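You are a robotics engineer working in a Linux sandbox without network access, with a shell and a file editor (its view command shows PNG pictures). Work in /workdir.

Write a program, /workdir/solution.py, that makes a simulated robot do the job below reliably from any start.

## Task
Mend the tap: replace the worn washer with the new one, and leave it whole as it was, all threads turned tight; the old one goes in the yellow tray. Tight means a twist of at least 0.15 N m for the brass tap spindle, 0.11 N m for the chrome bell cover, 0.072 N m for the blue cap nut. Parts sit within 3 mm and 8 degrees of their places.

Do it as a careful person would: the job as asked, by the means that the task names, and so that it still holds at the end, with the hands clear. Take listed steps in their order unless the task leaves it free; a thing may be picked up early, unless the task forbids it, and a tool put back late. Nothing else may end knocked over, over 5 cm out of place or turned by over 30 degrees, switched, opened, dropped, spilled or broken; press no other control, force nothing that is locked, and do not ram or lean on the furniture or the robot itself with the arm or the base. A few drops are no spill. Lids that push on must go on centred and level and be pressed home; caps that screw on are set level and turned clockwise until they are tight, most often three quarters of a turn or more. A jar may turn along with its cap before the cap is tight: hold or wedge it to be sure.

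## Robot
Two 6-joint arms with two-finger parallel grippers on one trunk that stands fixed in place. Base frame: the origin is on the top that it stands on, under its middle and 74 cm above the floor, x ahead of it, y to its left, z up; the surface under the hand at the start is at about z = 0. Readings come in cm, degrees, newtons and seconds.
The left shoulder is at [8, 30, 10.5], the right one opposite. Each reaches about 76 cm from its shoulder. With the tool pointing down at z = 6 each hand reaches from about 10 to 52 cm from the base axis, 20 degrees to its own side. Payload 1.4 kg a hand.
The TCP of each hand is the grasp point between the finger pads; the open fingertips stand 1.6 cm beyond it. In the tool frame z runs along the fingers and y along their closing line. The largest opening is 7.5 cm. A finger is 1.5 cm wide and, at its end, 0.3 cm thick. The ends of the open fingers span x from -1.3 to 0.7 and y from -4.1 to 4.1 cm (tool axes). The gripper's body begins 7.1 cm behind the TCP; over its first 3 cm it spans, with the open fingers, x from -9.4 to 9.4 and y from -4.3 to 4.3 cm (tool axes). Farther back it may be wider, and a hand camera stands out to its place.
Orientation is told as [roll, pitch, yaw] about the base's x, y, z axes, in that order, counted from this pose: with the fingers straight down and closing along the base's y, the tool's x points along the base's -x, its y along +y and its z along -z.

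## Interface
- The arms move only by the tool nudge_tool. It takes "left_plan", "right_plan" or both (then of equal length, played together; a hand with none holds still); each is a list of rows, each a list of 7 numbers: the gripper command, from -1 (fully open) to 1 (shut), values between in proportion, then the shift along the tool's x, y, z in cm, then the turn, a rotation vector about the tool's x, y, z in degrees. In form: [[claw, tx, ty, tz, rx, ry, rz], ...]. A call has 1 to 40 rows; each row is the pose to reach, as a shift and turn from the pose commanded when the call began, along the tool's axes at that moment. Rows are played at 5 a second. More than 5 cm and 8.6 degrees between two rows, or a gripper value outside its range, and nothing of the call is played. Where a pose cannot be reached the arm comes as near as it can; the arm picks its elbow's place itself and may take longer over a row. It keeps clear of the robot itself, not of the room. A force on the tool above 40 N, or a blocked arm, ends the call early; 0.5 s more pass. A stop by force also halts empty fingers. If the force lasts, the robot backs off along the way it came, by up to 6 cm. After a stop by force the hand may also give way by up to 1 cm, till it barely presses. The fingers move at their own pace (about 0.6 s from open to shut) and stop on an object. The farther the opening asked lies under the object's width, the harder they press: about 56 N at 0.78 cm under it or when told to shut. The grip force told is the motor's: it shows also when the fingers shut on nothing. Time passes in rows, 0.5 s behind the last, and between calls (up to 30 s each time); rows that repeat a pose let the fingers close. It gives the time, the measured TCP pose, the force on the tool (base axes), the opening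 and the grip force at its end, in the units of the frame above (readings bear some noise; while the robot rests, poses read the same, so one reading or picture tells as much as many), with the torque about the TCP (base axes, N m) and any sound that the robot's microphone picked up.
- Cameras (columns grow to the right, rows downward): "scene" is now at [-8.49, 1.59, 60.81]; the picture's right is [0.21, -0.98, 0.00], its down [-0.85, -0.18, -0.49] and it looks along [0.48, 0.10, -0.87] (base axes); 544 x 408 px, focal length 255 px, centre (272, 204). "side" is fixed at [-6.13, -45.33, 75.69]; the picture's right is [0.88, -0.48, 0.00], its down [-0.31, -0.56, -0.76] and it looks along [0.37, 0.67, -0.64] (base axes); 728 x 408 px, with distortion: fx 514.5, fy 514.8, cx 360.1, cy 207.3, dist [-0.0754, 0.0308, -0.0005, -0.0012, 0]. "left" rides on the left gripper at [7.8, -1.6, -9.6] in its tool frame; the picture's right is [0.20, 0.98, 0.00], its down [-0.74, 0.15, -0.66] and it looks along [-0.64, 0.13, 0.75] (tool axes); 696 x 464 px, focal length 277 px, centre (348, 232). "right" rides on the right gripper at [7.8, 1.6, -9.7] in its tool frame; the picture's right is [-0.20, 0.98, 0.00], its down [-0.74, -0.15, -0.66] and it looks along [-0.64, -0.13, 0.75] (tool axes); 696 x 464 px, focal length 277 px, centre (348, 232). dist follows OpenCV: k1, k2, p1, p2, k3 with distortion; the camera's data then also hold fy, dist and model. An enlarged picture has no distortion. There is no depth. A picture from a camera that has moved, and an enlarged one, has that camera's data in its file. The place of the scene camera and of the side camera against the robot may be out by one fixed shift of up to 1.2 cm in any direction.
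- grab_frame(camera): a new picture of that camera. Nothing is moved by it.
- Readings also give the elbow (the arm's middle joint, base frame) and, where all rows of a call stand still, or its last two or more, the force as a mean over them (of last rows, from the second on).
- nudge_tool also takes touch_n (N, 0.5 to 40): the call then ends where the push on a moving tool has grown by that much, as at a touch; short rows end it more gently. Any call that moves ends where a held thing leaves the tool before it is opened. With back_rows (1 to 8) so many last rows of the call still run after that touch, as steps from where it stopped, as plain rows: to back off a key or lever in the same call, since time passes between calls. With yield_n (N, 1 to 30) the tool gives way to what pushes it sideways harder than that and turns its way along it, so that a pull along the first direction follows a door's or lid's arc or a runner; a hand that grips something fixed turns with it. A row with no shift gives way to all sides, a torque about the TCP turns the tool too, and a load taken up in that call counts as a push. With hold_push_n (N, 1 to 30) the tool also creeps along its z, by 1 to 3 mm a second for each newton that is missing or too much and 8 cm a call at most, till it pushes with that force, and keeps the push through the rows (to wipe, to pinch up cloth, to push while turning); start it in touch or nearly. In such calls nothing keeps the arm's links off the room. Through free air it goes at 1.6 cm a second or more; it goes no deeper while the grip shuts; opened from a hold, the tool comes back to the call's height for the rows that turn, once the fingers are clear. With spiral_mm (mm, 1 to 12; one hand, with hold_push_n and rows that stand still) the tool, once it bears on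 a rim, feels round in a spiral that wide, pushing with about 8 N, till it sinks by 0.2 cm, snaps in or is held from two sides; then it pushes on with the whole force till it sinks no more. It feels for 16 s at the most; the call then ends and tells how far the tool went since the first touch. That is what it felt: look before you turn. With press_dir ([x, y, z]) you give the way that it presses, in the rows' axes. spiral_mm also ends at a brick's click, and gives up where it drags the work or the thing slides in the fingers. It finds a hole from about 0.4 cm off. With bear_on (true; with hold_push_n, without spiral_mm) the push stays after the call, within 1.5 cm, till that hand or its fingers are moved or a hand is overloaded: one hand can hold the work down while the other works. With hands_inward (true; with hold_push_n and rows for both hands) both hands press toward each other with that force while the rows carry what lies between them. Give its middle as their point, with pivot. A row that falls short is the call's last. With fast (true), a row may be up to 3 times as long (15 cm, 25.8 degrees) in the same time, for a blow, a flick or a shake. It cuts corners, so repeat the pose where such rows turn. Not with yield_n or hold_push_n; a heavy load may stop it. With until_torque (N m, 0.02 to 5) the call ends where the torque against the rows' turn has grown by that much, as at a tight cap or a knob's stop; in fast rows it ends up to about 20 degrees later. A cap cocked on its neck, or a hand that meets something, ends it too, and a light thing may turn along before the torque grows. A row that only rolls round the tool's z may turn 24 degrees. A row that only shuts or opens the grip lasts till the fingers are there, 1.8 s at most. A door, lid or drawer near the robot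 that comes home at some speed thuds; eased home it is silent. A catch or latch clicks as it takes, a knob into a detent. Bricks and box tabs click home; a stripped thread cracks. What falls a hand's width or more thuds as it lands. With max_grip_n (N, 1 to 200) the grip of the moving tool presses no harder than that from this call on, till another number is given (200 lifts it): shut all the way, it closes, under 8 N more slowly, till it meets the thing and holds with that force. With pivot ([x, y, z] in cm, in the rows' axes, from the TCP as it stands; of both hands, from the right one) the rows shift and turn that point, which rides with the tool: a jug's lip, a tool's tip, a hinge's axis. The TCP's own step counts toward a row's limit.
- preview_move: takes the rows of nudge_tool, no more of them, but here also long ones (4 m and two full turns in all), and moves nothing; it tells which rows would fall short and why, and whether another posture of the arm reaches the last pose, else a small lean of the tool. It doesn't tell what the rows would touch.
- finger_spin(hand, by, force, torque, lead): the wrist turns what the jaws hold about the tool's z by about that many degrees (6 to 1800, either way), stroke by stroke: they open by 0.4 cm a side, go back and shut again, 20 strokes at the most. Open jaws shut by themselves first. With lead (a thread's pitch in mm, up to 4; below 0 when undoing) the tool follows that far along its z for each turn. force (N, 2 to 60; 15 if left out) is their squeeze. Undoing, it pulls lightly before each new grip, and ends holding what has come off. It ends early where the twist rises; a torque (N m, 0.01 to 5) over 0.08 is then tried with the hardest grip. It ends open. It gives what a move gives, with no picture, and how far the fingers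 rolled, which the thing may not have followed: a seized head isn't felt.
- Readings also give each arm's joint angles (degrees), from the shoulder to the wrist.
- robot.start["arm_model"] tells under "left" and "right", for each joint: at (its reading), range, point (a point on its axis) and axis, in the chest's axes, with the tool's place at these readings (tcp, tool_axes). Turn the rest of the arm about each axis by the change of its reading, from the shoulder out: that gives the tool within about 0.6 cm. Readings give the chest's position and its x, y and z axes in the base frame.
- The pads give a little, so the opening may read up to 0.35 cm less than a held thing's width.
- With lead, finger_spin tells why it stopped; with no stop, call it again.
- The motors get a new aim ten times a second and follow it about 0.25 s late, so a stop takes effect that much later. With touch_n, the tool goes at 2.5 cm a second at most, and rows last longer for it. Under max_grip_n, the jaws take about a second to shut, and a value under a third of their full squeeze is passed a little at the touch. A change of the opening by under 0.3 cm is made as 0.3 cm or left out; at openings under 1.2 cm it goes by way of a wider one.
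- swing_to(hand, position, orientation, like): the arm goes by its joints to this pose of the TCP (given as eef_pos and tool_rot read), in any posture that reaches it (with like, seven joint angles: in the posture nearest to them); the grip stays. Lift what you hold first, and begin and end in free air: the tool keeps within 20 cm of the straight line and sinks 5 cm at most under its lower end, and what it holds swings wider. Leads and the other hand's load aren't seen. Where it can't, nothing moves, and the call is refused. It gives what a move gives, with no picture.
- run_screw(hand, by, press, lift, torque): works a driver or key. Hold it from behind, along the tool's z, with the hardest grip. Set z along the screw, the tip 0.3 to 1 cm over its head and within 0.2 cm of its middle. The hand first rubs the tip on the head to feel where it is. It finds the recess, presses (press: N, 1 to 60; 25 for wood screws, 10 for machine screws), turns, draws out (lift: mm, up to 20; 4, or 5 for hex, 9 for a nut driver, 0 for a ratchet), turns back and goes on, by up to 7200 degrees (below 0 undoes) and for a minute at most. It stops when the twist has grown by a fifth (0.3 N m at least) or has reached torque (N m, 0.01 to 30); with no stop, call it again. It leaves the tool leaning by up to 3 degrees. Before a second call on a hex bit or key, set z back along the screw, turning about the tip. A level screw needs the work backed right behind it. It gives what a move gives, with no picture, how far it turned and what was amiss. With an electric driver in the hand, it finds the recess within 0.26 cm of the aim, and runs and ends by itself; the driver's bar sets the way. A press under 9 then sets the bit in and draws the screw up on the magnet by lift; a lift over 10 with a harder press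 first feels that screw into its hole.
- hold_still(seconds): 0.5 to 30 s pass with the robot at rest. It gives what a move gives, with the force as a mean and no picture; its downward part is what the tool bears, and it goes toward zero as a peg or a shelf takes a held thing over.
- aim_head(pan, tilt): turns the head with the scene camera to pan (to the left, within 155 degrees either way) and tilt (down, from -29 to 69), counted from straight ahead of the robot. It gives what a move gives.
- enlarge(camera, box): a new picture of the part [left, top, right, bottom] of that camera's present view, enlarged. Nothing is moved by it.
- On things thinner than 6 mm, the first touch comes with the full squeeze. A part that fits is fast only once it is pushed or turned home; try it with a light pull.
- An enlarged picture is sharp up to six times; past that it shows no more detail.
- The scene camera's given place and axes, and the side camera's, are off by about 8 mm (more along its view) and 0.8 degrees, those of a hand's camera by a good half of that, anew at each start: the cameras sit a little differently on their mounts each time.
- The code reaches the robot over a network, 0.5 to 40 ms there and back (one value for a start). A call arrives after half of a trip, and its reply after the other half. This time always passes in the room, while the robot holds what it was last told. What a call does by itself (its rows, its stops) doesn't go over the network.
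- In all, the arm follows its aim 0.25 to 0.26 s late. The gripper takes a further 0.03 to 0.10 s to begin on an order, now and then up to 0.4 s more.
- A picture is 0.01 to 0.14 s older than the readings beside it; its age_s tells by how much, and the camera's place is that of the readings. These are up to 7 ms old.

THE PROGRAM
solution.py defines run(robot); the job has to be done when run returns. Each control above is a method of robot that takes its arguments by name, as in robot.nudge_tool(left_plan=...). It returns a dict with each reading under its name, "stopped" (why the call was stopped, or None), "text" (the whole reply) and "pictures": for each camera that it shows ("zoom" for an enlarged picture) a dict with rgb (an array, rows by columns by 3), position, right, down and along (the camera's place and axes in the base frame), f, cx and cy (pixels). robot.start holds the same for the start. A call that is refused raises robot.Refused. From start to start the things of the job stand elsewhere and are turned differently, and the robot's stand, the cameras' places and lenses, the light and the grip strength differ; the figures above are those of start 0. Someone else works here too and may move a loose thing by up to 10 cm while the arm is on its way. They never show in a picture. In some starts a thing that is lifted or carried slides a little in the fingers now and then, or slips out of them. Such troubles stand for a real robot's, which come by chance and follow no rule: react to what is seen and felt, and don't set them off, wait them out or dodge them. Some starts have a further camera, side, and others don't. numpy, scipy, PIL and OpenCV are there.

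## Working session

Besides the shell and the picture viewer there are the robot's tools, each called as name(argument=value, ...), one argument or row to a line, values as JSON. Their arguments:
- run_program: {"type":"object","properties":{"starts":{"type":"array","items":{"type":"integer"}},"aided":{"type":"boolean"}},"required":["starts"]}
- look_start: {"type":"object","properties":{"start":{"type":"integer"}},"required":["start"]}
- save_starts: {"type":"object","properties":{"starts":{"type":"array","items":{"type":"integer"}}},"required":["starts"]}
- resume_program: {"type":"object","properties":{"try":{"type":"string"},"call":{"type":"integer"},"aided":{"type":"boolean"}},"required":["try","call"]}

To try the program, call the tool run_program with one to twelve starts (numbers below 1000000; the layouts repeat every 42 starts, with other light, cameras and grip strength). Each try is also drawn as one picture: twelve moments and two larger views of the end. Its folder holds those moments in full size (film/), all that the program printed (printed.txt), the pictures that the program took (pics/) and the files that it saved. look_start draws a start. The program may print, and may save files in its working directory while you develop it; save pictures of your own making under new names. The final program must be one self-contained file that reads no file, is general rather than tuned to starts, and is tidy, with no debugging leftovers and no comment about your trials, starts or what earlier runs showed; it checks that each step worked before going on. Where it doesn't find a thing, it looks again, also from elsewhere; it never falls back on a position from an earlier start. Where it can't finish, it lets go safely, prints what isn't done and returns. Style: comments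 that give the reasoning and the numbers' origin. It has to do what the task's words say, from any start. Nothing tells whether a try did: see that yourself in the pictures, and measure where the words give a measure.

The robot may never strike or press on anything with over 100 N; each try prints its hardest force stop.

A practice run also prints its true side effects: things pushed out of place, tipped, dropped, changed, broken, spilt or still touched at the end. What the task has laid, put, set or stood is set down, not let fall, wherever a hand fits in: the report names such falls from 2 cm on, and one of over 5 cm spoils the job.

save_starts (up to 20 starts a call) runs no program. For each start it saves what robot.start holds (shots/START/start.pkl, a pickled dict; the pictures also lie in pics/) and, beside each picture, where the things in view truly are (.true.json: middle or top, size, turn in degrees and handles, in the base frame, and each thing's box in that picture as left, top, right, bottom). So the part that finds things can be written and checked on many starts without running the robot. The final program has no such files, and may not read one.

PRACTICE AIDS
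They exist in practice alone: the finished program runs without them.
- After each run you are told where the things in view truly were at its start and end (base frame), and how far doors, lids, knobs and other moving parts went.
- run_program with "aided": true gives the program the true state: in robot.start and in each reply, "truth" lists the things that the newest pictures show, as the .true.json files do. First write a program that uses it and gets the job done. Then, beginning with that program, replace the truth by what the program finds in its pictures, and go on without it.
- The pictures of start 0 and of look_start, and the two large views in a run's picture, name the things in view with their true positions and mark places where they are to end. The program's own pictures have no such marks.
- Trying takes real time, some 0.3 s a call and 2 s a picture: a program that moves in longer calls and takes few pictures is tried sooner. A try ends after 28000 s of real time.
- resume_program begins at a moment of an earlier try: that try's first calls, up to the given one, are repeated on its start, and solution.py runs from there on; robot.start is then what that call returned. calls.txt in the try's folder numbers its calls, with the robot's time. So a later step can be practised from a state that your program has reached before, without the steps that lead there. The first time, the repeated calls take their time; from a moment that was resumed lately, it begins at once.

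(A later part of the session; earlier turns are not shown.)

```bash
cd /workdir; cat src/a_geometry.py src/b_shapes.py
```

```text
"""Mends the tap with the left arm: cap nut, handle, bell and spindle come off and wait on the
table, the worn washer goes into the yellow tray, and all is put together again round the new one.

The readings are degrees out, and the parts fit within a millimetre or two. So the arm is first
calibrated against the tap, and every fine move is steered by a picture of the hand camera that shows
both the part and the place where it goes. Units: cm, degrees, N and N m. Poses are 4 x 4 matrices.
"""
from dataclasses import dataclass

import cv2
import numpy as np
from scipy.optimize import least_squares
from scipy.spatial import cKDTree


class Mishap(Exception):
    """A step went wrong; it may be tried again."""


class TapMoved(Mishap):
    """The tap has to be found anew."""


class GiveUp(Exception):
    """The job cannot be finished."""


# ---------------------------------------------------------------------------------------- geometry

Z = np.array([0.0, 0.0, 1.0])
DOWN = np.diag([-1.0, 1.0, -1.0])  # the tool's axes at roll = pitch = yaw = 0


def unit(v):
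    return v / np.maximum(np.linalg.norm(v, axis=-1, keepdims=True), 1e-12)


def wrap(angle, period=360.0):
    return (angle + period / 2) % period - period / 2


def ramp(x, zero, one):
    return np.clip((x - zero) / (one - zero), 0, 1)


def rot(v):
    return cv2.Rodrigues(np.radians(np.asarray(v, float)))[0]


def rotvec(R):
    v = 0.5 * np.array([R[2, 1] - R[1, 2], R[0, 2] - R[2, 0], R[1, 0] - R[0, 1]])
    return unit(v) * np.degrees(np.arctan2(np.linalg.norm(v), 0.5 * (np.trace(R) - 1)))


def from_axes(axes):
    """The rotation nearest to three axes, which come rounded."""
    u, _, vt = np.linalg.svd(np.array(axes, float).T)
    return u @ vt


def heading(yaw):
    return rot(yaw * Z)[:, 0]


def frame(p=(0, 0, 0), R=np.eye(3)):
    T = np.eye(4)
    T[:3, :3], T[:3, 3] = R, p
    return T


def upright(p=(0, 0, 0), yaw=0.0):
    return frame(p, rot(yaw * Z))


def inverse(T):
    return frame(-T[:3, :3].T @ T[:3, 3], T[:3, :3].T)


def apply(T, points):
    return np.asarray(points, float) @ T[:3, :3].T + T[:3, 3]


def raised(T, by):
    return frame(by * Z) @ T


def turned(T, centre, by):
    """T turned about the plumb line through centre."""
    return upright(centre, by) @ frame(-centre) @ T


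def gap(A, B):
    """Shift and turn that take pose B to pose A, in base axes."""
    return np.r_[A[:3, 3] - B[:3, 3], rotvec(A[:3, :3] @ B[:3, :3].T)]


def plus(T, d):
    return frame(T[:3, 3] + d[:3], rot(d[3:]) @ T[:3, :3])


def yaw_of(T):
    return np.degrees(np.arctan2(-T[0, 1], T[1, 1]))


def tilt_of(T):
    return np.degrees(np.arccos(np.clip(T[2, 2], -1, 1)))


def slope_of(T):
    """The yaw toward which the axis tilts."""
    return np.degrees(np.arctan2(T[1, 2], T[0, 2]))


def tipped(T, centre, by, toward):
    """T tipped about centre, its top going toward that yaw."""
    return frame(centre, rot(by * heading(toward + 90))) @ frame(-centre) @ T


def lies(T):
    return 45 < tilt_of(T) < 150


def inverted(T):
    return tilt_of(T) >= 150


def grid(xs, ys, zs):
    return np.stack(np.meshgrid(xs, ys, zs), axis=-1)


# ------------------------------------------------------------------------------------------ shapes
# A solid is a stack of rings of corners: an array of rings x corners x 3.

def lathe(*profile, sides=40, turn=0.0, lobes=0.0):
    """Solid from (radius, z) pairs, with ten lobes of that height round it."""
    a = np.radians(turn + np.arange(sides) * 360.0 / sides)
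    bulge = lobes * np.cos(10 * a)
    return np.array([np.c_[(r + bulge) * np.cos(a), (r + bulge) * np.sin(a), np.full(sides, z)] for r, z in profile])


def loft(*rings):
    """Stack of rectangles, each (x0, x1, y0, y1, z)."""
    return np.array([[[x0, y0, z], [x1, y0, z], [x1, y1, z], [x0, y1, z]] for x0, x1, y0, y1, z in rings], float)


def block(x0, x1, y0, y1, z0, z1):
    return loft((x0, x1, y0, y1, z0), (x0, x1, y0, y1, z1))


def slab(x0, x1, y0, y1, z0, z1, r):
    """Block with its edges rounded by r."""
    a = np.radians(np.add.outer([180, 270, 0, 90], [0, 30, 60, 90]))
    x, y = np.array([[x0 + r, x1 - r, x1 - r, x0 + r], [y0 + r, y0 + r, y1 - r, y1 - r]])[:, :, None]
    return np.array([np.c_[(x + s * np.cos(a)).ravel(), (y + s * np.sin(a)).ravel(), np.full(16, z)]
                     for s, z in ((0.4 * r, z0), (r, z0 + 0.6 * r), (r, z1 - 0.6 * r), (0.4 * r, z1))])


def level(solid, yaw, z):
    """The solid with its axis laid level, pointing to yaw, at height z."""
    return apply(frame(z * Z, rot(yaw * Z) @ rot([0, 90, 0])), solid)


def spout(radius, z, straight, bend):
    ring = lathe((radius, 0), sides=24)[0] @ rot([90, 0, 0]).T
    curve = [apply(frame([0, -straight, z - bend], rot([a, 0, 0])), ring + bend * Z) for a in np.linspace(0, 80, 7)]
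    return np.array([ring + [0, -1.5, z]] + curve)


def line(colour, r, z, **options):
    return colour, lathe((r, z - 0.001), (r, z + 0.001), **options), 'line'


class Shape:
    """Edges and convex hulls of a thing made of pieces (colour, solid, kind).

    Kinds: 'round' shows its outline only, 'sharp' its creases too; a 'line' is a rim drawn on another piece.
    """

    def __init__(self, *pieces):
        rows, self.hulls = [], []
        for colour, V, kind in pieces:
            after = np.roll(V, -1, axis=1)
            side = unit(np.cross(after[1:] - V[:-1], V[1:] - after[:-1]))
            middle = V.mean(1, keepdims=True)
            up = unit(np.cross(V - middle, after - middle).sum(1, keepdims=True)).repeat(V.shape[1], axis=1)
            faces = np.concatenate([-up[:1], side, up[-1:]])
            tags = [COLOURS.index(colour), kind == 'line', kind != 'round']
            for edges in ((V, after, faces[:-1], faces[1:]), (V[:-1], V[1:], np.roll(side, 1, axis=1), side)):
                edges = np.concatenate(edges, axis=2).reshape(-1, 12)
                rows.append(np.c_[edges, np.tile(tags, (len(edges), 1))])
            for k in range(0 if kind == 'line' else len(V) - 1):
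                normals, corners = np.vstack([side[k], -up[k, 0], up[k + 1, 0]]), V[k:k + 2].reshape(-1, 3)
                centre = corners.mean(0)
                self.hulls.append((normals, (corners @ normals.T).max(0), centre,
                                   np.linalg.norm(corners - centre, axis=1).max()))
        e = np.vstack(rows)
        self.a, self.b, self.n1, self.n2 = e[:, 0:3], e[:, 3:6], e[:, 6:9], e[:, 9:12]
        self.colour, self.line = e[:, 12].astype(int), e[:, 13] > 0
        self.crease = (e[:, 14] > 0) & ((self.n1 * self.n2).sum(1) < 0.85)
        self.low, self.high = self.a.min(0), self.a.max(0)
        self.height, self.size = self.high[2], (self.high - self.low).max()
        self.middle = self.height / 2 * Z
        wire = np.vstack([self.a + t * (self.b - self.a) for t in np.linspace(0, 1, 40)])
        self.cloud = wire[np.unique(np.round(wire / 0.4), axis=0, return_index=True)[1]]
        radii = np.hypot(*self.a[:, :2].T)
        self.belly = self.a[radii > 0.97 * radii.max(), 2].mean() * Z  # where it is thickest

    def distance(self, points):
        """From the nearest of these points, counted up to 2 cm and rather less at corners; below 0 if one is inside."""
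        points = points[np.all((points > self.low - 2) & (points < self.high + 2), axis=1)]
        if not len(points):
            return 2.0
        return min((points @ normals.T - bounds).max(1).min() for normals, bounds, _, _ in self.hulls)

    def hides(self, eye, points):
        """Which points have this thing between them and the eye (all in its own frame)."""
        length = np.linalg.norm(eye - points, axis=1)
        ray = (eye - points) / length[:, None]
        hidden = np.zeros(len(points), bool)
        for normals, bounds, centre, radius in self.hulls:
            near = np.flatnonzero(~hidden & (np.linalg.norm(np.cross(centre - points, ray), axis=1) < radius))
            rate, room = ray[near] @ normals.T, bounds - 0.004 - points[near] @ normals.T
            t = room / np.where(np.abs(rate) < 1e-9, 1e-9, rate)
            enter = np.where(rate < 0, t, 0).max(1, initial=0)
            leave = np.minimum(np.where(rate >= 0, t, np.inf).min(1, initial=np.inf), length[near])
            hidden[near] = leave > np.maximum(enter, 0.04)  # a point on the surface doesn't hide itself
        return hidden

    def edges(self, eye, spacing):
        """Points on the outline and the facing creases, spacing radians apart as seen from the eye."""
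        front1, front2 = ((n * (eye - self.a)).sum(1) > 0 for n in (self.n1, self.n2))
        shown = np.flatnonzero((front1 != front2) | (front1 & front2 & self.crease))
        lengths = np.linalg.norm(unit(self.a[shown] - eye) - unit(self.b[shown] - eye), axis=1) / spacing
        ends = np.cumsum(lengths)
        marks = np.arange(0.5, lengths.sum())
        k = np.searchsorted(ends, marks)
        i, t = shown[k], 1 - (ends[k] - marks) / lengths[k]
        self.last = i, t  #D
        along = self.b[i] - self.a[i]
        outline = (front1 != front2)[i] & ~self.line[i]
        return self.a[i] + along * t[:, None], unit(along), self.n1[i] + self.n2[i], outline, self.colour[i]


def apart(these, those):
    """The room between two lists of (shape, pose)."""
    return min(min(a.distance(apply(inverse(A) @ B, b.cloud)), b.distance(apply(inverse(B) @ A, a.cloud)))
               for a, A in these for b, B in those)


def walls(width, depth):
    """A tray's rim."""
    x, y = width / 2, depth / 2
    sides = (-x, x, -y, 0.5 - y), (-x, x, y - 0.5, y), (-x, 0.5 - x, -y, y), (x - 0.5, x, -y, y)
    return Shape(*[('grey', block(*side, 0, 1.75), 'round') for side in sides])


COLOURS = ['green', 'brass', 'blue', 'red', 'dark', 'chrome', 'paper', 'grey']

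# The things' sizes, measured by fitting these models to close-up pictures. Each stands on its origin,
# with z along its axis; the holder's origin is on the table under the tap's axis, the spout toward -y.
HOLDER = Shape(
    ('green', slab(-6.98, 6.98, -5.99, 6.47, 0.22, 1.35, 0.19), 'round'),
    ('green', slab(-2.98, 2.98, 5.31, 6.27, 0.5, 6.58, 0.19), 'round'),
    ('brass', lathe((1.16, 2.82), (1.62, 3.43), (1.95, 5.72)), 'round'),
    ('brass', lathe((2.15, 5.72), (2.15, 6.17), (2.10, 6.22)), 'round'),
    ('brass', lathe((1.77, 6.1), (1.77, 6.89), (1.69, 7.1)), 'round'),
    line('brass', 1.69, 7.1), line('brass', 1.18, 7.1),
    ('brass', spout(0.82, 4.21, 4.15, 1.94), 'round'),
    ('brass', level(lathe((1.03, 1.5), (1.03, 4.87), sides=24), 90, 4.21), 'round'),
    ('brass', level(lathe((2.08, 4.87), (2.08, 5.31), sides=6), 90, 4.21), 'round'))
CAP = Shape(
    ('blue', lathe((0.77, 0), (0.77, 0.25)), 'round'),
    ('blue', lathe((1.01, 0.25), (1.01, 1.08), (0.93, 1.23), (0.86, 1.38), (0.65, 1.52), (0.5, 1.63), (0.1, 1.8)), 'round'))
# The cap nut's outline is much the same from all sides: it takes its rims and its bore to tell how it rests.
CAP_RIMS = Shape(
    ('blue', lathe((0.72, 0), (0.72, 0.31)), 'sharp'), line('blue', 0.39, 0),
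    ('blue', lathe((1.005, 0.31), (1.005, 1.14), sides=60, lobes=0.045), 'sharp'),
    ('blue', lathe((0.99, 1.14), (0.96, 1.29), (0.86, 1.43), (0.7, 1.55), (0.5, 1.64), (0.26, 1.7), (0.05, 1.72)), 'round'))
HANDLE = Shape(
    ('chrome', lathe((1.05, 0), (1.14, 0.09), (1.14, 1.11), (1.05, 1.2)), 'round'),
    line('chrome', 0.54, 1.2, sides=4, turn=45),
    *[('chrome', level(lathe((0.43, 0.9), (0.38, 1.80), (0.55, 2.22), (0.55, 2.59), (0.31, 2.9), sides=16),
                       yaw, 0.6), 'round') for yaw in (0, 90, 180, 270)])
BELL = Shape(
    ('chrome', lathe((2.21, 0), (2.22, 2.34), (1.41, 4.30), (1.08, 4.7)), 'round'),
    line('chrome', 2.22, 2.34), line('chrome', 1.08, 4.7), line('chrome', 0.66, 4.7))
SPINDLE = Shape(
    ('brass', lathe((0.85, 0), (0.85, 0.64)), 'sharp'),
    ('brass', lathe((1.386, 0.64), (1.386, 2.08), sides=6, turn=30), 'sharp'),
    ('brass', lathe((0.89, 2.08), (0.89, 3.48), (0.56, 3.78), (0.56, 5.68)), 'round'),
    ('brass', lathe((0.22, 6.69), (0.22, 7.52), (0.16, 7.6), sides=24), 'round'))
# The spindle's square is kept apart, as the hexagon doesn't tell its turn.
SQUARE = Shape(('brass', lathe((0.502, 5.68), (0.502, 6.58), (0.35, 6.69), sides=4, turn=45), 'sharp'))
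# The washers' polished stems mirror what is round them, as chrome does.
STEM = ('chrome', lathe((0.35, 0.43), (0.35, 3.25), (0.23, 3.39), sides=24), 'round'), line('chrome', 0.23, 3.39)
NEW = Shape(('red', lathe((0.962, 0), (0.962, 0.43)), 'sharp'), *STEM)
WORN = Shape(('dark', lathe((0.94, 0), (0.94, 0.43)), 'round'), *STEM)
# The leaflet leans back from the middle of its foot; the green is its drawing of the plate from above.
EASEL = frame(R=rot([0, 30, 0]))
LEAFLET = Shape(('paper', apply(EASEL, loft(*[(0, 0.3, -21, 21, z) for z in np.linspace(0, 30.2, 12)])), 'round'),
                ('green', apply(EASEL, block(-0.05, 0, -19.3, -11.4, 2.05, 11.0)), 'round'))
PLATE, TRAY, STORE = (14.0, 12.5), (12.0, 10.0), (22.0, 26.0)  # from above; the store is the new washer's grey tray
TRAY_RIM, STORE_RIM = walls(*TRAY), walls(*STORE)
STORE_OUTLINE = Shape(('grey', block(-11, 11, -13, 13, 0, 1.75), 'round'))

# A finger in tool axes, its pad at y = 0: (x0, x1, thickness, z) from the root to the tip.
FINGER = [(-4.6, 1.2, 3.6, -7.0), (-3.3, 0.75, 1.62, -3.6), (-2.85, 0.71, 1.11, -2.4), (-2.26, 0.64, 0.73, -1.2),
          (-1.73, 0.66, 0.51, 0.0), (-0.55, 0.68, 0.25, 1.3), (-0.33, 0.54, 0.17, 1.4)]
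FINGERS = [Shape(('dark', loft(*[(x0, x1, min(0, side * t), max(0, side * t), z) for x0, x1, t, z in FINGER]), 'round'))
           for side in (1, -1)]
PALM = Shape(('dark', block(-4, 2.2, -5, 5, -9, -7), 'round'))
ROOTS = Shape(('dark', block(-6, 1.6, -9, 9, -7.5, -3.3), 'round'))  # masks all but the fingers' ends
LINK = Shape(('dark', lathe((4.2, -3.5), (4.2, 3.5), sides=8), 'round'))  # a stretch of the arm
# The gripper's plate, its motor, the wrist, and the camera on its bracket, for keeping clear of things.
BODY = Shape(*[('dark', block(*box), 'round') for box in (
    (-6, 1, -4.6, 4.6, -7, -5.2), (-9.5, 4, -4.6, 4.6, -9, -7), (-3.5, 3.5, -3.5, 3.5, -16, -9),
    (-6, 6, -6, 6, -21, -16), (4, 9.5, -3.5, 1, -11, -7.8))])
```

```bash
cd /workdir; cat src/c_vision.py src/d_arm.py
```

```text
# ------------------------------------------------------------------------------------------ vision

def camera_pose(picture):
    return frame(picture['position'], from_axes([picture[key] for key in ('right', 'down', 'along')]))


def chroma(rgb):
    """Red against green, green against blue, and brightness, as logarithms."""
    logs = np.log(rgb + 8.0)
    return logs[..., 0] - logs[..., 1], logs[..., 1] - logs[..., 2], logs[..., 1]


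def likeness(rgb, colour):
    """From 0 to 1. Each ramp runs from near the beige table's value (0.08, 0.2, 5.2) to the colour's."""
    rg, gb, bright = chroma(rgb)
    if colour == 'green':
        return ramp(rg, -0.02, -0.14) * ramp(gb, -0.12, 0.03)
    if colour in ('brass', 'yellow'):
        return ramp(gb, 0.42, 0.75) * ramp(rg, 0.95, 0.7)
    if colour == 'blue':
        return ramp(gb, -0.05, -0.25)
    if colour == 'red':
        return ramp(rg, 0.65, 0.95) * ramp(gb, 0.9, 0.6)
    if colour == 'dark':
        return ramp(bright, 5.2, 4.4) * ramp(np.abs(rg - 0.05), 0.3, 0.15) * ramp(gb, 0.4, 0.2)
    if colour == 'paper':
        return ramp(bright, 4.9, 5.35) * ramp(np.abs(rg - 0.04), 0.15, 0.08) * ramp(gb, 0.27, 0.14)
    if colour == 'table':
        return ramp(np.abs(rg - 0.09), 0.1, 0.05) * ramp(np.abs(gb - 0.23), 0.14, 0.08) * ramp(np.abs(bright - 4.85), 0.6, 0.5)
    if colour == 'grey':
        return ramp(np.abs(rg - 0.05), 0.1, 0.06) * ramp(np.abs(gb - 0.08), 0.16, 0.1) * ramp(np.abs(bright - 4.7), 0.45, 0.3)
    return np.ones_like(rg)  # chrome mirrors anything


class View:
    """A picture with its camera's pose, and the (shape, pose) pairs that may stand in its way."""

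    def __init__(self, picture, gains=1.0, pose=None, screens=()):
        self.picture, self.screens = picture, list(screens)
        self.gains = gains  #D
        self.pose = camera_pose(picture) if pose is None else pose
        self.f, self.centre = picture['f'], np.array([picture['cx'], picture['cy']]) - 0.5
        self.rgb = cv2.GaussianBlur((np.asarray(picture['rgb']) * gains).astype(np.float32), (0, 0), 0.7)
        self.size = np.array(self.rgb.shape[1::-1])

    def project(self, points):
        local = apply(inverse(self.pose), points)
        return local[..., :2] / np.maximum(local[..., 2:], 1e-3) * self.f + self.centre

    def holds(self, uv):
        return np.all((uv > 2) & (uv < self.size - 3), axis=-1)

    def shows(self, points, others=()):
        shown = self.holds(self.project(points))
        for shape, T in self.screens + list(others):
            back = inverse(T)
            shown[shown] = ~shape.hides(apply(back, self.pose[:3, 3]), apply(back, points[shown]))
        return shown

    def colours(self, uv):
        uv = np.clip(uv, -1, self.size).astype(np.float32)
        return cv2.remap(self.rgb, uv[..., 0], uv[..., 1], cv2.INTER_LINEAR, borderMode=cv2.BORDER_REPLICATE)

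    def box(self, point, half):
        """The part of the picture that shows half cm round a point; six times is the sharpest."""
        share = np.clip(2 * half * self.f / max(apply(inverse(self.pose), point)[2], 1.0) / self.size[1], 1 / 6, 1)
        corner = np.clip(self.project(point) - self.size * share / 2, 0, self.size * (1 - share))
        return [int(v) for v in (*corner, *(corner + self.size * share))]

    def from_above(self, centre, half, z, cell, others=()):
        """Map of the level z, true to scale: its points, their colours, and which of them show."""
        steps = np.arange(-half, half, cell)
        points = grid(centre[0] + steps, centre[1] + steps, [z])[:, :, 0]
        return points, self.colours(self.project(points)), self.shows(points, others)

    def balance(self, centre, half):
        """Gains that give the table round centre its usual beige, whatever the light and the camera."""
        _, rgb, shown = self.from_above(centre, half, 0, 0.5)
        rg, gb, bright = chroma(rgb)
        table = shown & (np.abs(rg - 0.08) < 0.12) & (np.abs(gb - 0.21) < 0.09) & (bright > 4.6)
        return np.array([188, 173, 140]) / np.median(rgb[table], axis=0) if table.sum() > 100 else np.ones(3)


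def summits(score, apart, count):
    """Indices of the highest local peaks, best first."""
    peaks = np.argwhere((score == cv2.dilate(score, np.ones((apart, apart)))) & (score > 0))
    return [tuple(p) for p in peaks[np.argsort(-score[tuple(peaks.T)])[:count]]]


def find_oblongs(view, colour, size, centre, half):
    """Flat oblongs of that colour on the table: (score, pose), best first. A whole one scores about 1."""
    cell = 0.4
    points, rgb, shown = view.from_above(centre, half, 1.0, cell)
    votes = ((2 * likeness(rgb, colour) - 1) * shown).astype(np.float32)
    reach = int((np.hypot(*size) / 2 + 3) / cell)
    steps = cell * np.arange(-reach, reach + 1)
    yaws, scores = np.arange(0, 180, 5), []
    for yaw in yaws:
        outside = (np.abs(grid(steps, steps, [0])[:, :, 0] @ rot(yaw * Z))[..., :2] - np.divide(size, 2)).max(-1)
        # The colour inside counts for it, and so does its lack in a 2 cm border.
        kernel = (outside < 0) * 0.7 / (outside < 0).sum()
        border = (outside > 0.5) & (outside < 2.5)
        kernel = (kernel - border * 0.3 / border.sum()).astype(np.float32)
        scores.append(cv2.filter2D(votes, -1, kernel, borderType=cv2.BORDER_CONSTANT))
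    best, which = np.max(scores, axis=0), np.argmax(scores, axis=0)
    return [(best[p], upright(points[p] - Z, yaws[which[p]])) for p in summits(best, 21, 2)]


def oddities(view, centre, half, others):
    """Map of what stands out from its ground: its points, their colours, the ground's, and by how much."""
    points, rgb, shown = view.from_above(centre, half, 1.5, 0.2, others)  # just above the tap's plate
    soft = 15 * np.sqrt(np.minimum(rgb, 280))
    ground = cv2.medianBlur(soft.astype(np.uint8), 45)  # 9 cm, more than the longest part
    shown = cv2.erode(shown.astype(np.uint8), np.ones((5, 5)))
    return points, rgb, (ground / 15.0) ** 2, np.linalg.norm(soft - ground, axis=2) * shown


class Samples:
    """The edge points that a view shows of a group of (shape, place in the group) at pose T."""

    def __init__(self, view, group, T, others, step=4):
        eye, placed, columns = view.pose[:3, 3], [(shape, T @ place) for shape, place in group], []
        for shape, W in placed:
            points, along, outward, outline, colour = shape.edges(apply(inverse(W), eye), step / view.f)
            columns.append(np.c_[apply(W, points), along @ W[:3, :3].T, outward @ W[:3, :3].T, outline, colour])
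            columns[-1] = np.c_[columns[-1], shape.last[0], shape.last[1], np.full(len(points), len(columns) - 1)]  #D
        c = np.vstack(columns)
        c = c[view.shows(c[:, :3], placed + list(others))]
        self.ident = c[:, 11:14]  #D
        uv = view.project(c[:, :3])
        tangent, outward = (view.project(c[:, :3] + 0.01 * c[:, k:k + 3]) - uv for k in (3, 6))
        normal = unit(np.c_[tangent[:, 1], -tangent[:, 0]])
        self.normal = normal * np.where((outward * normal).sum(1, keepdims=True) < 0, -1, 1)
        self.view, self.local = view, apply(inverse(T), c[:, :3])
        self.outline, self.colour = c[:, 9] > 0, c[:, 10].astype(int)

    def strength(self, uv, reach):
        """Along each normal: how strong an edge is there, and how well its inside has the right colour."""
        width = 1 if reach < 10 else 2
        s = np.arange(-reach - 3 * width, reach + 3 * width + 1)
        rgb = self.view.colours(uv[:, None] + s[None, :, None] * self.normal[:, None])
        k = np.arange(3 * width, 3 * width + 2 * reach + 1)

        def both_sides(values, n):
            sums = np.cumsum(np.concatenate([0 * values[:, :1], values], axis=1), axis=1)
            return (sums[:, k] - sums[:, k - n]) / n, (sums[:, k + n + 1] - sums[:, k + 1]) / n
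        step = np.linalg.norm(np.subtract(*both_sides(np.sqrt(rgb + 10.0), width)), axis=2)
        step = step / (step + 1.2)  # saturates, so that a glint doesn't outweigh a true edge
        like = np.ones(rgb.shape[:2], np.float32)
        for colour in np.unique(self.colour):
            like[self.colour == colour] = likeness(rgb[self.colour == colour], COLOURS[colour])
        inside, outside = both_sides(like, 3 * width)
        return step * np.where(self.outline[:, None], 0.1 + 0.5 * inside + 0.9 * np.maximum(inside - outside, 0),
                               0.1 + 0.4 * np.minimum(inside, outside))

    def match(self, T, reach):
        """Gives each point the likeliest edge within reach pixels as its target."""
        uv = self.view.project(apply(T, self.local))
        score, s = self.strength(uv, reach), np.arange(-reach + 1, reach)
        peak = (score[:, 1:-1] >= score[:, :-2]) & (score[:, 1:-1] >= score[:, 2:])
        n, k = np.arange(len(uv)), np.argmax(peak * score[:, 1:-1] * np.exp(-0.5 * (s / (0.8 * reach)) ** 2), axis=1)
        low, top, high = score[n, k], score[n, k + 1], score[n, k + 2]
        offset = s[k] + np.clip(0.5 * (high - low) / np.maximum(2 * top - low - high, 1e-6), -0.5, 0.5)
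        self.target = uv + offset[:, None] * self.normal
        self.weight = peak[n, k] * np.maximum(top - 0.1, 0) ** 2 * self.view.holds(self.target)

    def contrast(self, T, span):
        """How well even faint edges are met, from 0 to 1, at the best shift of up to span pixels."""
        if len(self.local) < 6:
            return 0.0
        steps = np.arange(-span, span + 1)
        uv = self.view.project(apply(T, self.local)) + grid(steps, steps, [0])[..., :2].reshape(-1, 1, 2)
        inside, outside = (np.sqrt(self.view.colours(uv + side * self.normal) + 10) for side in (-1.2, 1.2))
        step = np.linalg.norm(inside - outside, axis=2)
        return (step / (step + 0.5)).mean(1).max()

    def error(self, T):
        return ((self.view.project(apply(T, self.local)) - self.target) * self.normal).sum(-1)

    def shifts(self, T, span, count):
        """The likeliest shifts of the whole outline in the picture, up to span pixels."""
        pad, uv = span + 5, self.view.project(apply(T, self.local))
        total = np.zeros((2 * span + 1, 2 * span + 1), np.float32)

        def padded(image, blur):
            return np.pad(cv2.GaussianBlur(image.astype(np.float32), (0, 0), blur), pad, 'edge')

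        def window(image, at):
            u, v = np.round(at).astype(int) + pad
            return image[v - span:v + span + 1, u - span:u + span + 1]
        for colour in np.unique(self.colour[self.outline]):
            mine = np.flatnonzero(self.outline & (self.colour == colour))
            if COLOURS[colour] == 'chrome':  # only the edges' direction can be relied on
                down, right = np.gradient(padded(np.sqrt(self.view.rgb.mean(2)), 1.0))
                for at, n in zip(uv[mine], self.normal[mine]):
                    a, b = window(right, at), window(down, at)
                    total += 0.5 * (a * n[0] + b * n[1]) ** 2 / (a * a + b * b + 0.01) / np.sqrt(len(mine))
            else:
                like = padded(likeness(self.view.rgb, COLOURS[colour]), 2.0)
                for at, n in zip(uv[mine], self.normal[mine]):
                    total += (window(like, at - 3 * n) - window(like, at + 3 * n)) / np.sqrt(len(mine))
        total = cv2.GaussianBlur(total, (0, 0), 1.0)
        return [np.array(p[::-1]) - span for p in summits(total - 0.5 * total.max(), 9, count)]


class Guess:
    """A group of shapes thought to be at a pose, give or take sigma: shifts along and turns about the
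    axes of the frame `about`. Fitting moves it by x; quality is the share of its `count` edge points that are seen."""

    def __init__(self, group, pose, about, sigma, others=()):
        self.group, self.first, self.about, self.others = group, pose, about, others
        self.sigma, self.x, self.quality, self.count = np.asarray(sigma, float), np.zeros(6), 0.0, 0

    @property
    def pose(self):
        return self.moved(self.x)

    def moved(self, x):
        return self.about @ frame(x[:3], rot(x[3:])) @ inverse(self.about) @ self.first

    def fit(self, views, reaches=(8, 5, 3, 3)):
        """Draws the edges to those of the pictures, with less and less regard for far ones."""
        self.quality = 0.0
        for reach in reaches:
            sets = [s for s in (Samples(v, self.group, self.pose, self.others) for v in views) if len(s.local) > 5]
            if not sets:
                return self
            for s in sets:
                s.match(self.pose, reach)
            x0, weight = self.x, np.concatenate([s.weight for s in sets])
            e0, *nudged = (np.concatenate([s.error(T) for s in sets])
                           for T in map(self.moved, x0 + 0.01 * np.eye(7, 6, -1)))
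            J = (np.array(nudged) - e0).T / 0.01
            for scale in np.geomspace(0.6 * reach, 0.2 * reach, 6):
                e = e0 + J @ (self.x - x0)
                w = weight / (1 + (e / scale) ** 2) ** 2 / (2 * scale) ** 2
                self.x = self.x - np.linalg.solve(J.T @ (J * w[:, None]) + np.diag(self.sigma ** -2),
                                                  J.T @ (w * e) + self.x / self.sigma ** 2)
        self.quality, self.count = np.mean((np.abs(e0 + J @ (self.x - x0)) < 1.6) & (weight > 0.01)), len(weight)
        return self

    def search(self, views, span, count=3):
        """Like fit, from the likeliest places up to span pixels off in the first view."""
        samples = Samples(views[0], self.group, self.first, self.others)
        if len(samples.local) < 6:
            return self

        def spot(x):
            return views[0].project(apply(self.moved(x), samples.local.mean(0)))
        home, tries = spot(np.zeros(6)), []
        J = np.stack([(spot(d) - home) / 0.01 for d in 0.01 * np.eye(6)], axis=1) * self.sigma
        for shift in samples.shifts(self.first, span, count) or [np.zeros(2)]:
            self.x = np.zeros(6)
            for _ in range(2):
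                self.x = self.x + self.sigma * (np.linalg.pinv(J) @ (home + shift - spot(self.x)))
            tries.append((self.fit(views[:1], (16, 12, 8, 5, 3)).quality, self.x))
        self.x = max(tries, key=lambda t: t[0])[1]
        return self.fit(views)


def best(guesses):
    return max(guesses, key=lambda g: g.quality)


def richest(guesses):
    """The one that explains the most edges; 0.3 of any model's edges are met by chance."""
    return max(guesses, key=lambda g: g.count * (g.quality - 0.3))


def alone(shape):
    return [(shape, np.eye(4))]


# --------------------------------------------------------------------------------------------- arm

PAD = np.array([0.1, 0.0, 1.1])  # where things are gripped, in tool axes: just short of the fingertips


def hand_at(point, yaw, lean):
    """The tool's pose with the pads at point and the fingers leaning from the plumb line toward yaw."""
    R = rot(yaw * Z) @ rot([0, -lean, 0]) @ DOWN
    return frame(point - R @ PAD, R)


def between(start, end, step, turn):
    """Poses that lead from start to end, at most step cm and turn degrees apart."""
    d = gap(end, start)
    n = 1 + int(max(np.linalg.norm(d[:3]) / step, np.linalg.norm(d[3:]) / turn))
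    return [plus(start, d * k / n) for k in range(1, n + 1)]


class Chain:
    """The arm's six joints, from the model that the robot gives."""

    def __init__(self, model, chest):
        self.used = [j for j, (low, high) in enumerate(model['range']) if high > low]
        self.zero, self.limits, points, axes = (np.array(model[key], float)[self.used]
                                                for key in ('at', 'range', 'point', 'axis'))
        self.points, self.axes = points + chest, unit(axes)
        self.home = frame(np.add(model['tcp'], chest), from_axes(model['tool_axes']))

    def forward(self, q):
        """The tool's pose, and a point on each joint's axis and its direction."""
        T, points, axes = np.eye(4), [], []
        for axis, point, angle in zip(self.axes, self.points, q - self.zero):
            points.append(apply(T, point))
            axes.append(T[:3, :3] @ axis)
            T = T @ frame(point, rot(axis * angle)) @ frame(-point)
        return T @ self.home, np.array(points), np.array(axes)

    def tool(self, q):
        return self.forward(q)[0]

    def inverse(self, T, q):
        for _ in range(40):
            now, points, axes = self.forward(q)
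            error = gap(T, now)
            if np.abs(error).max() < 1e-4:
                return q
            J = np.c_[np.radians(np.cross(axes, now[:3, 3] - points)), axes].T
            step = np.linalg.solve(J.T @ J + 1e-5 * np.eye(6), J.T @ error)
            q = q + step * min(1.0, 20 / np.abs(step).max())
        return None


class Arm:
    """The left arm. It takes and gives true poses: those of the joints' readings plus their offsets."""

    def __init__(self, robot):
        self.robot, self.reply = robot, robot.start
        self.chain = Chain(robot.start['arm_model']['left'], np.array(robot.start['chest position']))
        self.base = self.chain.points[0] * [1, 1, 0]
        self.offsets, self.sent, self.opening = np.zeros(6), self.read(), self.width()

    def read(self):
        roll, pitch, yaw = self.reply['left_tool_rot']
        return frame(self.reply['left_eef_pos'], rot([0, 0, yaw]) @ rot([0, pitch, 0]) @ rot([roll, 0, 0]) @ DOWN)

    def width(self):
        return self.reply['left_grip_width']

    def twist(self):
        """Torque against a clockwise turn."""
        return self.reply['left_moment'][2]

    def joints(self, told):
        q = np.array(self.reply['left_joint angles'])[self.chain.used]
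        exact = self.chain.inverse(told, q)
        return q if exact is None else exact

    def corrected(self, told):
        return self.chain.tool(self.joints(told) + self.offsets)

    def pose(self):
        return self.corrected(self.read())

    def aim(self):
        return self.corrected(self.sent)

    def bearing(self, point):
        return np.degrees(np.arctan2(*(point - self.base)[1::-1]))

    def radius(self, point):
        return np.linalg.norm((point - self.base)[..., :2], axis=-1)

    def solve(self, T, margin=2.0):
        """The readings for pose T with the elbow up, or None if a joint gets within margin of its stop."""
        q = self.chain.inverse(T, np.array([-self.bearing(T[:3, 3]), 15, 80, 65, 90, 0]))
        low, high = self.chain.limits.T + self.offsets
        return q - self.offsets if q is not None and np.all((q > low + margin) & (q < high - margin)) else None

    def reaches(self, *poses):
        return all(self.solve(T) is not None for T in poses)

    def reachable(self, T, margin=2.0):
        """T, tipped outward about the pads as far as the wrist needs: it can't point down when high up."""
        for extra in range(60):
            leaning = tipped(T, apply(T, PAD), -extra, self.bearing(apply(T, -15 * Z)))
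            if self.solve(leaning, margin) is not None:
                return leaning
        raise Mishap('a place is out of reach')

    def sweep(self, start, end):
        """Poses on the joints' straight way between two: it leads round the base, and unwinds the wrist."""
        first, last = self.solve(start), self.solve(end)
        count = 2 + int(np.abs(last - first).max() / 13)
        return [self.chain.tool(q + self.offsets) for q in np.linspace(first, last, count)]

    def play(self, poses, opening=None, **options):
        """One row for each pose. Tells whether the torque stop has ended it; any other stop is a mishap."""
        openings = np.broadcast_to(self.opening if opening is None else opening, len(poses))
        rows, lag = [], np.linalg.norm(gap(self.read(), self.sent)[:3])
        for T, width in zip(poses, openings):
            order = self.chain.tool(self.solve(self.reachable(T, 0.3), 0.0))
            step = inverse(self.sent) @ order
            rows.append([float(v) for v in (1 - width / 3.75, *step[:3, 3], *rotvec(step[:3, :3]))])
        self.reply = self.robot.nudge_tool(left_plan=rows, **options)
        self.sent, self.opening, stopped = order, float(openings[-1]), self.reply['stopped']
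        trace(self, order, len(rows))  #D
        astray = np.linalg.norm(gap(self.read(), order)[:3]) > max(2.0, lag + 0.5)  # the softness gives 1 cm at most
        if stopped or 'short' in self.reply['text']:  # the robot's aim is then where the hand has got to
            self.trim()
        if (stopped or astray) and 'torque' not in (stopped or ''):
            raise Mishap(stopped or 'the hand did not get to its place')
        return bool(stopped)

    def move(self, *goals, step=3.5, opening=None):
        poses = [self.aim()]
        for goal in goals:
            poses += between(poses[-1], goal, step, 7.0)
        poses = poses[1:] + poses[-1:]
        for k in range(0, len(poses), 40):
            self.play(poses[k:k + 40], opening)

    def grip(self, opening, **options):
        self.play([self.aim()] * 2, opening, **options)

    def trim(self):
        """Counts further moves from where the hand is. In free air that cancels its sag."""
        self.sent = self.read()

    def settle(self, goal, step=3.5):
        """Goes to goal in free air. Corrections come from above, as a move of 1 mm sticks in the joints."""
        self.move(goal, step=step)
        for most in (1.0, 0.4):  # a hand that stays higher than that rests on something
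            miss = gap(self.pose(), goal)[:3]
            if np.abs(miss).max() < 0.05 or miss[2] > most:
                break
            self.trim()
            self.play([raised(goal, 0.3), goal, goal])

    def rise(self, by, step=0.4):
        """Aims so much above the hand's present height, and tells how far the hand went."""
        before, aim = self.pose()[2, 3], self.aim()
        self.move(raised(aim, before + by - aim[2, 3]), step=step)
        return self.pose()[2, 3] - before

    def hand(self, tool, width):
        """(shape, pose) of the fingers and the palm."""
        return [(FINGERS[0], tool @ frame([0, width / 2, 0])), (FINGERS[1], tool @ frame([0, -width / 2, 0])),
                (PALM, tool)]

    def links(self):
        """Rough (shape, pose) of the arm, for what it hides from the scene camera."""
        tool, points, _ = self.chain.forward(self.joints(self.read()) + self.offsets)
        ends = [self.base, *points[1:4], apply(tool, -4 * Z)]
        links = [(LINK, frame(a + t * (b - a))) for a, b in zip(ends, ends[1:]) for t in np.linspace(0, 1, 5)]
        return links + [(BODY, tool)] + self.hand(tool, self.width())
```

```bash
cd /workdir; sed -n 1,260p src/e_world.py
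```

```text
# ------------------------------------------------------------------------------------------- world

@dataclass(eq=False)
class Part:
    """Heights are those of the part's underside above the table, but for the grips."""
    name: str
    shape: Shape
    colour: str
    seat: float            # on the whole tap
    grip: float            # where the pads hold it, above its underside
    width: float           # between the pads there
    opening: float         # of the fingers that come for it
    tilts: tuple = ()      # at which it rests on its side or its head
    waist: float = 0       # where the pads take it when it lies so
    period: float = 0      # turn after which it looks the same; 0 for a round part
    ledges: tuple = ()     # where it may catch on its way onto the tap
    mouth: float = 0       # where its thread starts
    pitch: float = 0
    tight: float = 0
    on_tap: object = None  # its pose in the tap's frame, while it is on there
    pose: object = None    # its pose while it stands or lies loose
    near: object = None    # where to look first when neither is known
    misses: tuple = ()     # poses in which it could not be had

    def lose(self, near):
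        self.near, self.on_tap, self.pose = near, None, None

    def missed(self, why):
        """Gives up on its pose, which may have been a false one, so that the search goes on."""
        self.misses += (self.pose,)
        self.lose(self.pose[:3, 3])
        return Mishap(f'the {self.name} {why}')

    def rests(self, eye, spot, floor, propped):
        """The poses in which it may rest at that height, if the eye sees its middle in line with spot.

        Propped up on a rim or on the plate's edge, it is tipped out of these by some 20 degrees.
        """
        tilts = [tilt + by for tilt in (0, *self.tilts) for by in ((-22, 22) if propped else (0,)) if 0 <= tilt + by <= 180]
        poses = [upright(yaw=yaw) @ frame(R=rot([0, tilt, 0])) @ upright(yaw=turn) for tilt in tilts
                 for yaw in range(0, 360, 360 if tilt % 180 == 0 else 24 if 45 < tilt < 150 else 60)
                 for turn in self.turns(6 if tilt == 0 else 3 if tilt < 45 else 1)]
        for T in poses:
            middle = apply(T, self.shape.middle)
            height = floor + middle[2] - apply(T, self.shape.cloud)[:, 2].min()
            pose = frame(spot + (eye - spot) * (height - spot[2]) / (eye - spot)[2] - middle) @ T
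            if sum(np.linalg.norm((pose - miss)[:3, 3]) < 2 and lies(miss) == lies(pose) for miss in self.misses) < 2:
                yield pose

    def unrest(self, pose):
        """The least turn that takes it from that tilt to one at which it rests."""
        return min(np.subtract((0, *self.tilts), tilt_of(pose)), key=abs)

    def settled(self, pose):
        """The rest into which it tips, about its lowest point, when it is let go in that pose."""
        points = apply(pose, self.shape.cloud)
        return tipped(pose, points[np.argmin(points[:, 2])], self.unrest(pose), slope_of(pose))

    def doubt(self, pose, shift):
        """The frame and the sigmas for fitting it near a pose: the farther that is from a rest, the less sure."""
        about, play = upright(apply(pose, self.shape.middle), slope_of(pose)), 0.5 * abs(self.unrest(pose))
        if lies(pose):
            return about, [shift, shift, 0.3, 20 if self.period else 0.01, 3 + play, 12]
        return about, [shift, shift, 0.3, 0.7 + play, 0.7 + play, 10 if self.period else 0.01]

    def grip_yaw(self, pose, wanted):
        """The hand's yaw nearest to the wanted one that meets two flats, or goes between the arms."""
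        return wanted + wrap(yaw_of(pose) + self.period / 2 - wanted, self.period) if self.period else wanted

    def turns(self, count):
        return self.period * (np.arange(count) - count // 2) / count if self.period else [0.0]


WORK = np.array([30.0, 10.0, 0.0])  # the middle of the table that the left arm reaches
FROM_AFAR = [2, 2, 1, 0.4, 0.4, 6]  # how far the scene camera may be out, in shifts and turns


class World:
    """What is known of the things, and the ways to find out. Places are in the arm's calibrated frame."""

    def __init__(self, robot):
        self.robot, self.arm = robot, Arm(robot)
        self.cap = Part('cap nut', CAP, 'blue', 13.3, 0.9, 2.0, 3.6, (90, 180), 0.75,
                        mouth=13.79, pitch=0.08, tight=0.072)
        self.handle = Part('handle', HANDLE, 'chrome', 12.1, 0.75, 2.6, 5.0, period=90, ledges=(14.0, 12.95))
        self.bell = Part('bell cover', BELL, 'chrome', 6.2, 1.25, 4.3, 6.0, (90, 112, 180), 1.7,
                         ledges=(9.3, 8.4, 7.4), mouth=6.66, pitch=0.15, tight=0.11)
        self.spindle = Part('spindle', SPINDLE, 'brass', 6.4, 1.6, 2.37, 4.2, (99,), 5.0,
                            period=60, ledges=(9.0,), mouth=7.02, pitch=0.15, tight=0.15)
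        self.worn, self.new = (Part(name, shape, colour, 5.6, 2.65, 0.6, 2.6, (102,), 2.4, ledges=(7.0,))
                               for name, shape, colour in (('worn washer', WORN, 'dark'), ('new washer', NEW, 'red')))
        self.parts = [self.cap, self.handle, self.bell, self.spindle, self.worn, self.new]
        for part in self.parts[:-1]:
            part.on_tap = frame(part.seat * Z)
        self.tap = self.tray = self.store = self.leaflet = self.rims = None
        self.square = 0.0  # the yaw of the spindle's square on the tap
        self.held = self.hold = self.span = None  # a part, its pose in the tool's frame, and its width there
        self.goal, self.failed = self.arm.pose(), []  # where the hand last went, and where something then went wrong
        self.told_mount = inverse(self.arm.read()) @ camera_pose(robot.start['pictures']['left'])
        self.mount, self.scene_error = self.told_mount, np.eye(4)
        self.gains = {'scene': View(robot.start['pictures']['scene']).balance(WORK, 18), 'left': 1.0}

    def stack(self, but=None):
        return alone(HOLDER) + [(p.shape, p.on_tap) for p in self.parts if p.on_tap is not None and p is not but]

    def top(self, but=None):
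        return max(T[2, 3] + shape.height for shape, T in self.stack(but))

    def axis(self, height):
        return apply(self.tap, height * Z)

    def carried(self):
        return self.arm.pose() @ self.hold

    def foot(self):
        return apply(inverse(self.tap), self.carried()[:3, 3])[2]

    def things(self, but=None):
        """(shape, pose) of all that is known, apart from one part, or from the 'tap' with all on it."""
        found = [(p.shape, p.pose) for p in self.parts if p.pose is not None and p is not but]
        if self.tap is not None and but != 'tap':
            found += [(shape, self.tap @ T) for shape, T in self.stack(but)]
        if self.leaflet is not None:
            found.append((LEAFLET, self.leaflet))
        if self.held not in (None, but):
            found.append((self.held.shape, self.carried()))
        return found

    def obstacles(self, but):
        trays = (TRAY_RIM, self.tray), (STORE_RIM, self.store)
        return self.things(but) + [(rim, T) for rim, T in trays if T is not None]

    def clearance(self, tool, opening, part):
        """How near the hand would come to the robot and to the things other than that part; below 0 if it would hit.

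        Less room will do for the slim fingers, which may even touch down, and above the table, whose height is felt.
        """
        body, others = apply(tool, BODY.cloud), self.obstacles(part)
        rims = np.inf if self.rims is None else self.rims.query(body)[0].min()
        # The robot's own guard keeps the hand 7.4 cm from the axes of its shoulders, 16 high, and 4.5 from its mast's.
        shoulders = np.maximum(self.arm.radius(np.abs(body)) - 7.4, body[:, 2] - 16)
        robot = min(shoulders.min(), np.linalg.norm(body[:, :2], axis=1).min() - 4.5)
        fingers = apart(self.arm.hand(raised(tool, 0.3), opening)[:2], others)
        return min(apart([(BODY, tool)], others), 2.5 * fingers, rims, robot, 4 * body[:, 2].min())

    def passage(self, poses, opening, part):
        """The least clearance, up to 1.5 cm, on the way down to the first of these poses and on through the others."""
        room = min(1.5, self.clearance(poses[-1], opening, part))
        if room <= 0 or not self.arm.reaches(*poses):
            return 0
        try:
            path = [T for a, b in zip([self.high(poses[0]), *poses], poses) for T in between(a, b, 1.2, 7)]
        except Mishap:
            return 0
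        while path and room > 0:
            room = min(room, self.clearance(path.pop(), opening, part))
        return room

    def underside(self, tool):
        """The height of the lowest point of the hand and what it holds."""
        load = [apply(self.hold, self.held.shape.cloud)] if self.held else []
        return apply(tool, np.vstack([PAD, BODY.cloud, *load]))[:, 2].min()

    def high(self, tool):
        """That pose, raised till it clears the tap and the parts by 2 cm."""
        loose = [p.pose[2, 3] + p.shape.height for p in self.parts if p.pose is not None]
        clear = max(self.top(), SPINDLE.height, *loose) + 2.1
        return self.arm.reachable(raised(tool, max(0.0, clear - self.underside(tool))))

    def travel(self, goal, opening=None):
        """Up, across and down."""
        arm, self.goal = self.arm, goal
        arm.move(*map(self.high, arm.sweep(self.high(arm.aim()), self.high(goal))), arm.reachable(goal), opening=opening)

    # Pictures.

    def view(self, camera, picture, whole=None):
        arm = self.arm
        if camera == 'scene':
            view = View(picture, self.gains[camera], self.scene_error @ camera_pose(picture), arm.links())
        else:
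            tool = arm.corrected(camera_pose(picture) @ inverse(self.told_mount))
            view = View(picture, self.gains[camera], tool @ self.mount, arm.hand(tool, arm.width()))
        view.camera, view.whole = camera, whole or view
        return view

    def look(self, camera='left'):
        return self.view(camera, self.robot.grab_frame(camera=camera)['pictures'][camera])

    def closer(self, view, point, half):
        reply = self.robot.enlarge(camera=view.camera, box=view.whole.box(point, half))
        return self.view(view.camera, reply['pictures']['zoom'], view.whole)

    def overviews(self, near, cameras=('scene', 'left')):
        """Views of the table round a place: from where the arm is, then from others, so that it hides other parts."""
        arm = self.arm
        for turn in (None, 40, -35, 0, 75, -70):
            if turn is not None:
                bearing = np.clip(arm.bearing(near) + turn, -80, 75)
                self.travel(hand_at(arm.base + 22 * heading(bearing) + 18 * Z, bearing - 0.6 * turn, 10))
            for camera in cameras:
                view = self.look(camera)
                yield self.closer(view, near, 36) if camera == 'scene' else view

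    # The tap.

    def find_tap(self):
        """Looks for the green plate, and tries the tap on it all four ways round."""
        for view in self.overviews(WORK):
            for _, plate in find_oblongs(view, 'green', PLATE, WORK, 32):
                close = self.closer(view, plate[:3, 3] + 6 * Z, 12)
                guess = best(Guess(self.stack(), plate @ upright(yaw=turn), plate, FROM_AFAR, self.things('tap'))
                             .search([close], 40, 2) for turn in (0, 90, 180, 270))
                log('find_tap', guess, [close])  #D
                if guess.quality > 0.6:
                    self.tap = upright(guess.pose[:3, 3] * [1, 1, 0], yaw_of(guess.pose))
                    return
        raise GiveUp('the tap is nowhere to be seen')

    def align_scene(self):
        """Corrects the scene camera's pose, so that it shows the tap where the hand camera does."""
        for view in self.overviews(self.axis(0), ['scene']):
            close = self.closer(view, self.axis(6), 12)
            guess = Guess(self.stack(), self.tap, self.tap, FROM_AFAR).search([close], 70)
            log('scene', guess, [close])  #D
            if guess.quality > 0.6:
                error = self.tap @ inverse(guess.pose)
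                self.scene_error = error @ self.scene_error
                self.leaflet, self.store = (None if T is None else error @ T for T in (self.leaflet, self.store))
                return
        raise TapMoved('the scene camera does not show the tap')

    def see_tap(self, height):
        """Refits the tap. Gives the views: the whole picture, and a close one of that height."""
        wide, first = self.look(), upright(self.tap[:3, 3], yaw_of(self.tap))
        guess = Guess(self.stack(), first, frame(self.axis(8)), [1.5, 1.5, 0.3, 0.5, 0.5, 5], self.things('tap'))
        if guess.search([wide], 25).quality < 0.4:
            log('tap lost', guess, [wide])  #D
            raise TapMoved('the tap is not where it was')
        views = [wide, self.closer(wide, apply(guess.pose, height * Z), 3.5)]
        self.tap = guess.fit(views, (6, 4, 3)).pose
        log('tap', guess, views)  #D
        return views

    def survey(self):
        """Calibrates the hand camera's mount and the joints' offsets from four views of the tap."""
        arm, seen = self.arm, []
        for back, height, turn in ((6, 18.5, 0), (2, 18, -50), (2, 18, 50), (7, 15, 0)):
            bearing = arm.bearing(self.axis(0))
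            self.travel(hand_at(self.axis(height) - back * heading(bearing), bearing + turn, 26), 7.5)
            view = self.look()
            if not seen:
                self.gains['left'] = self.gains['left'] * view.balance(self.axis(0), 13)
                view, tips = self.view('left', view.picture), self.closer(view, apply(arm.pose(), 0.5 * Z), 3.4)
            guess = best(Guess(self.stack(), self.tap @ upright(yaw=turn), arm.pose(), [1.2] * 3 + [4] * 3)
                         .search([view], 70, 4) for turn in ([0] if seen else [0, 90, 180, 270]))
            log('survey', guess, [view])  #D
            if guess.quality < 0.45:
                raise TapMoved('the hand camera does not show the tap')
            seen.append((view, arm.joints(arm.read()), inverse(guess.pose) @ view.pose))
```

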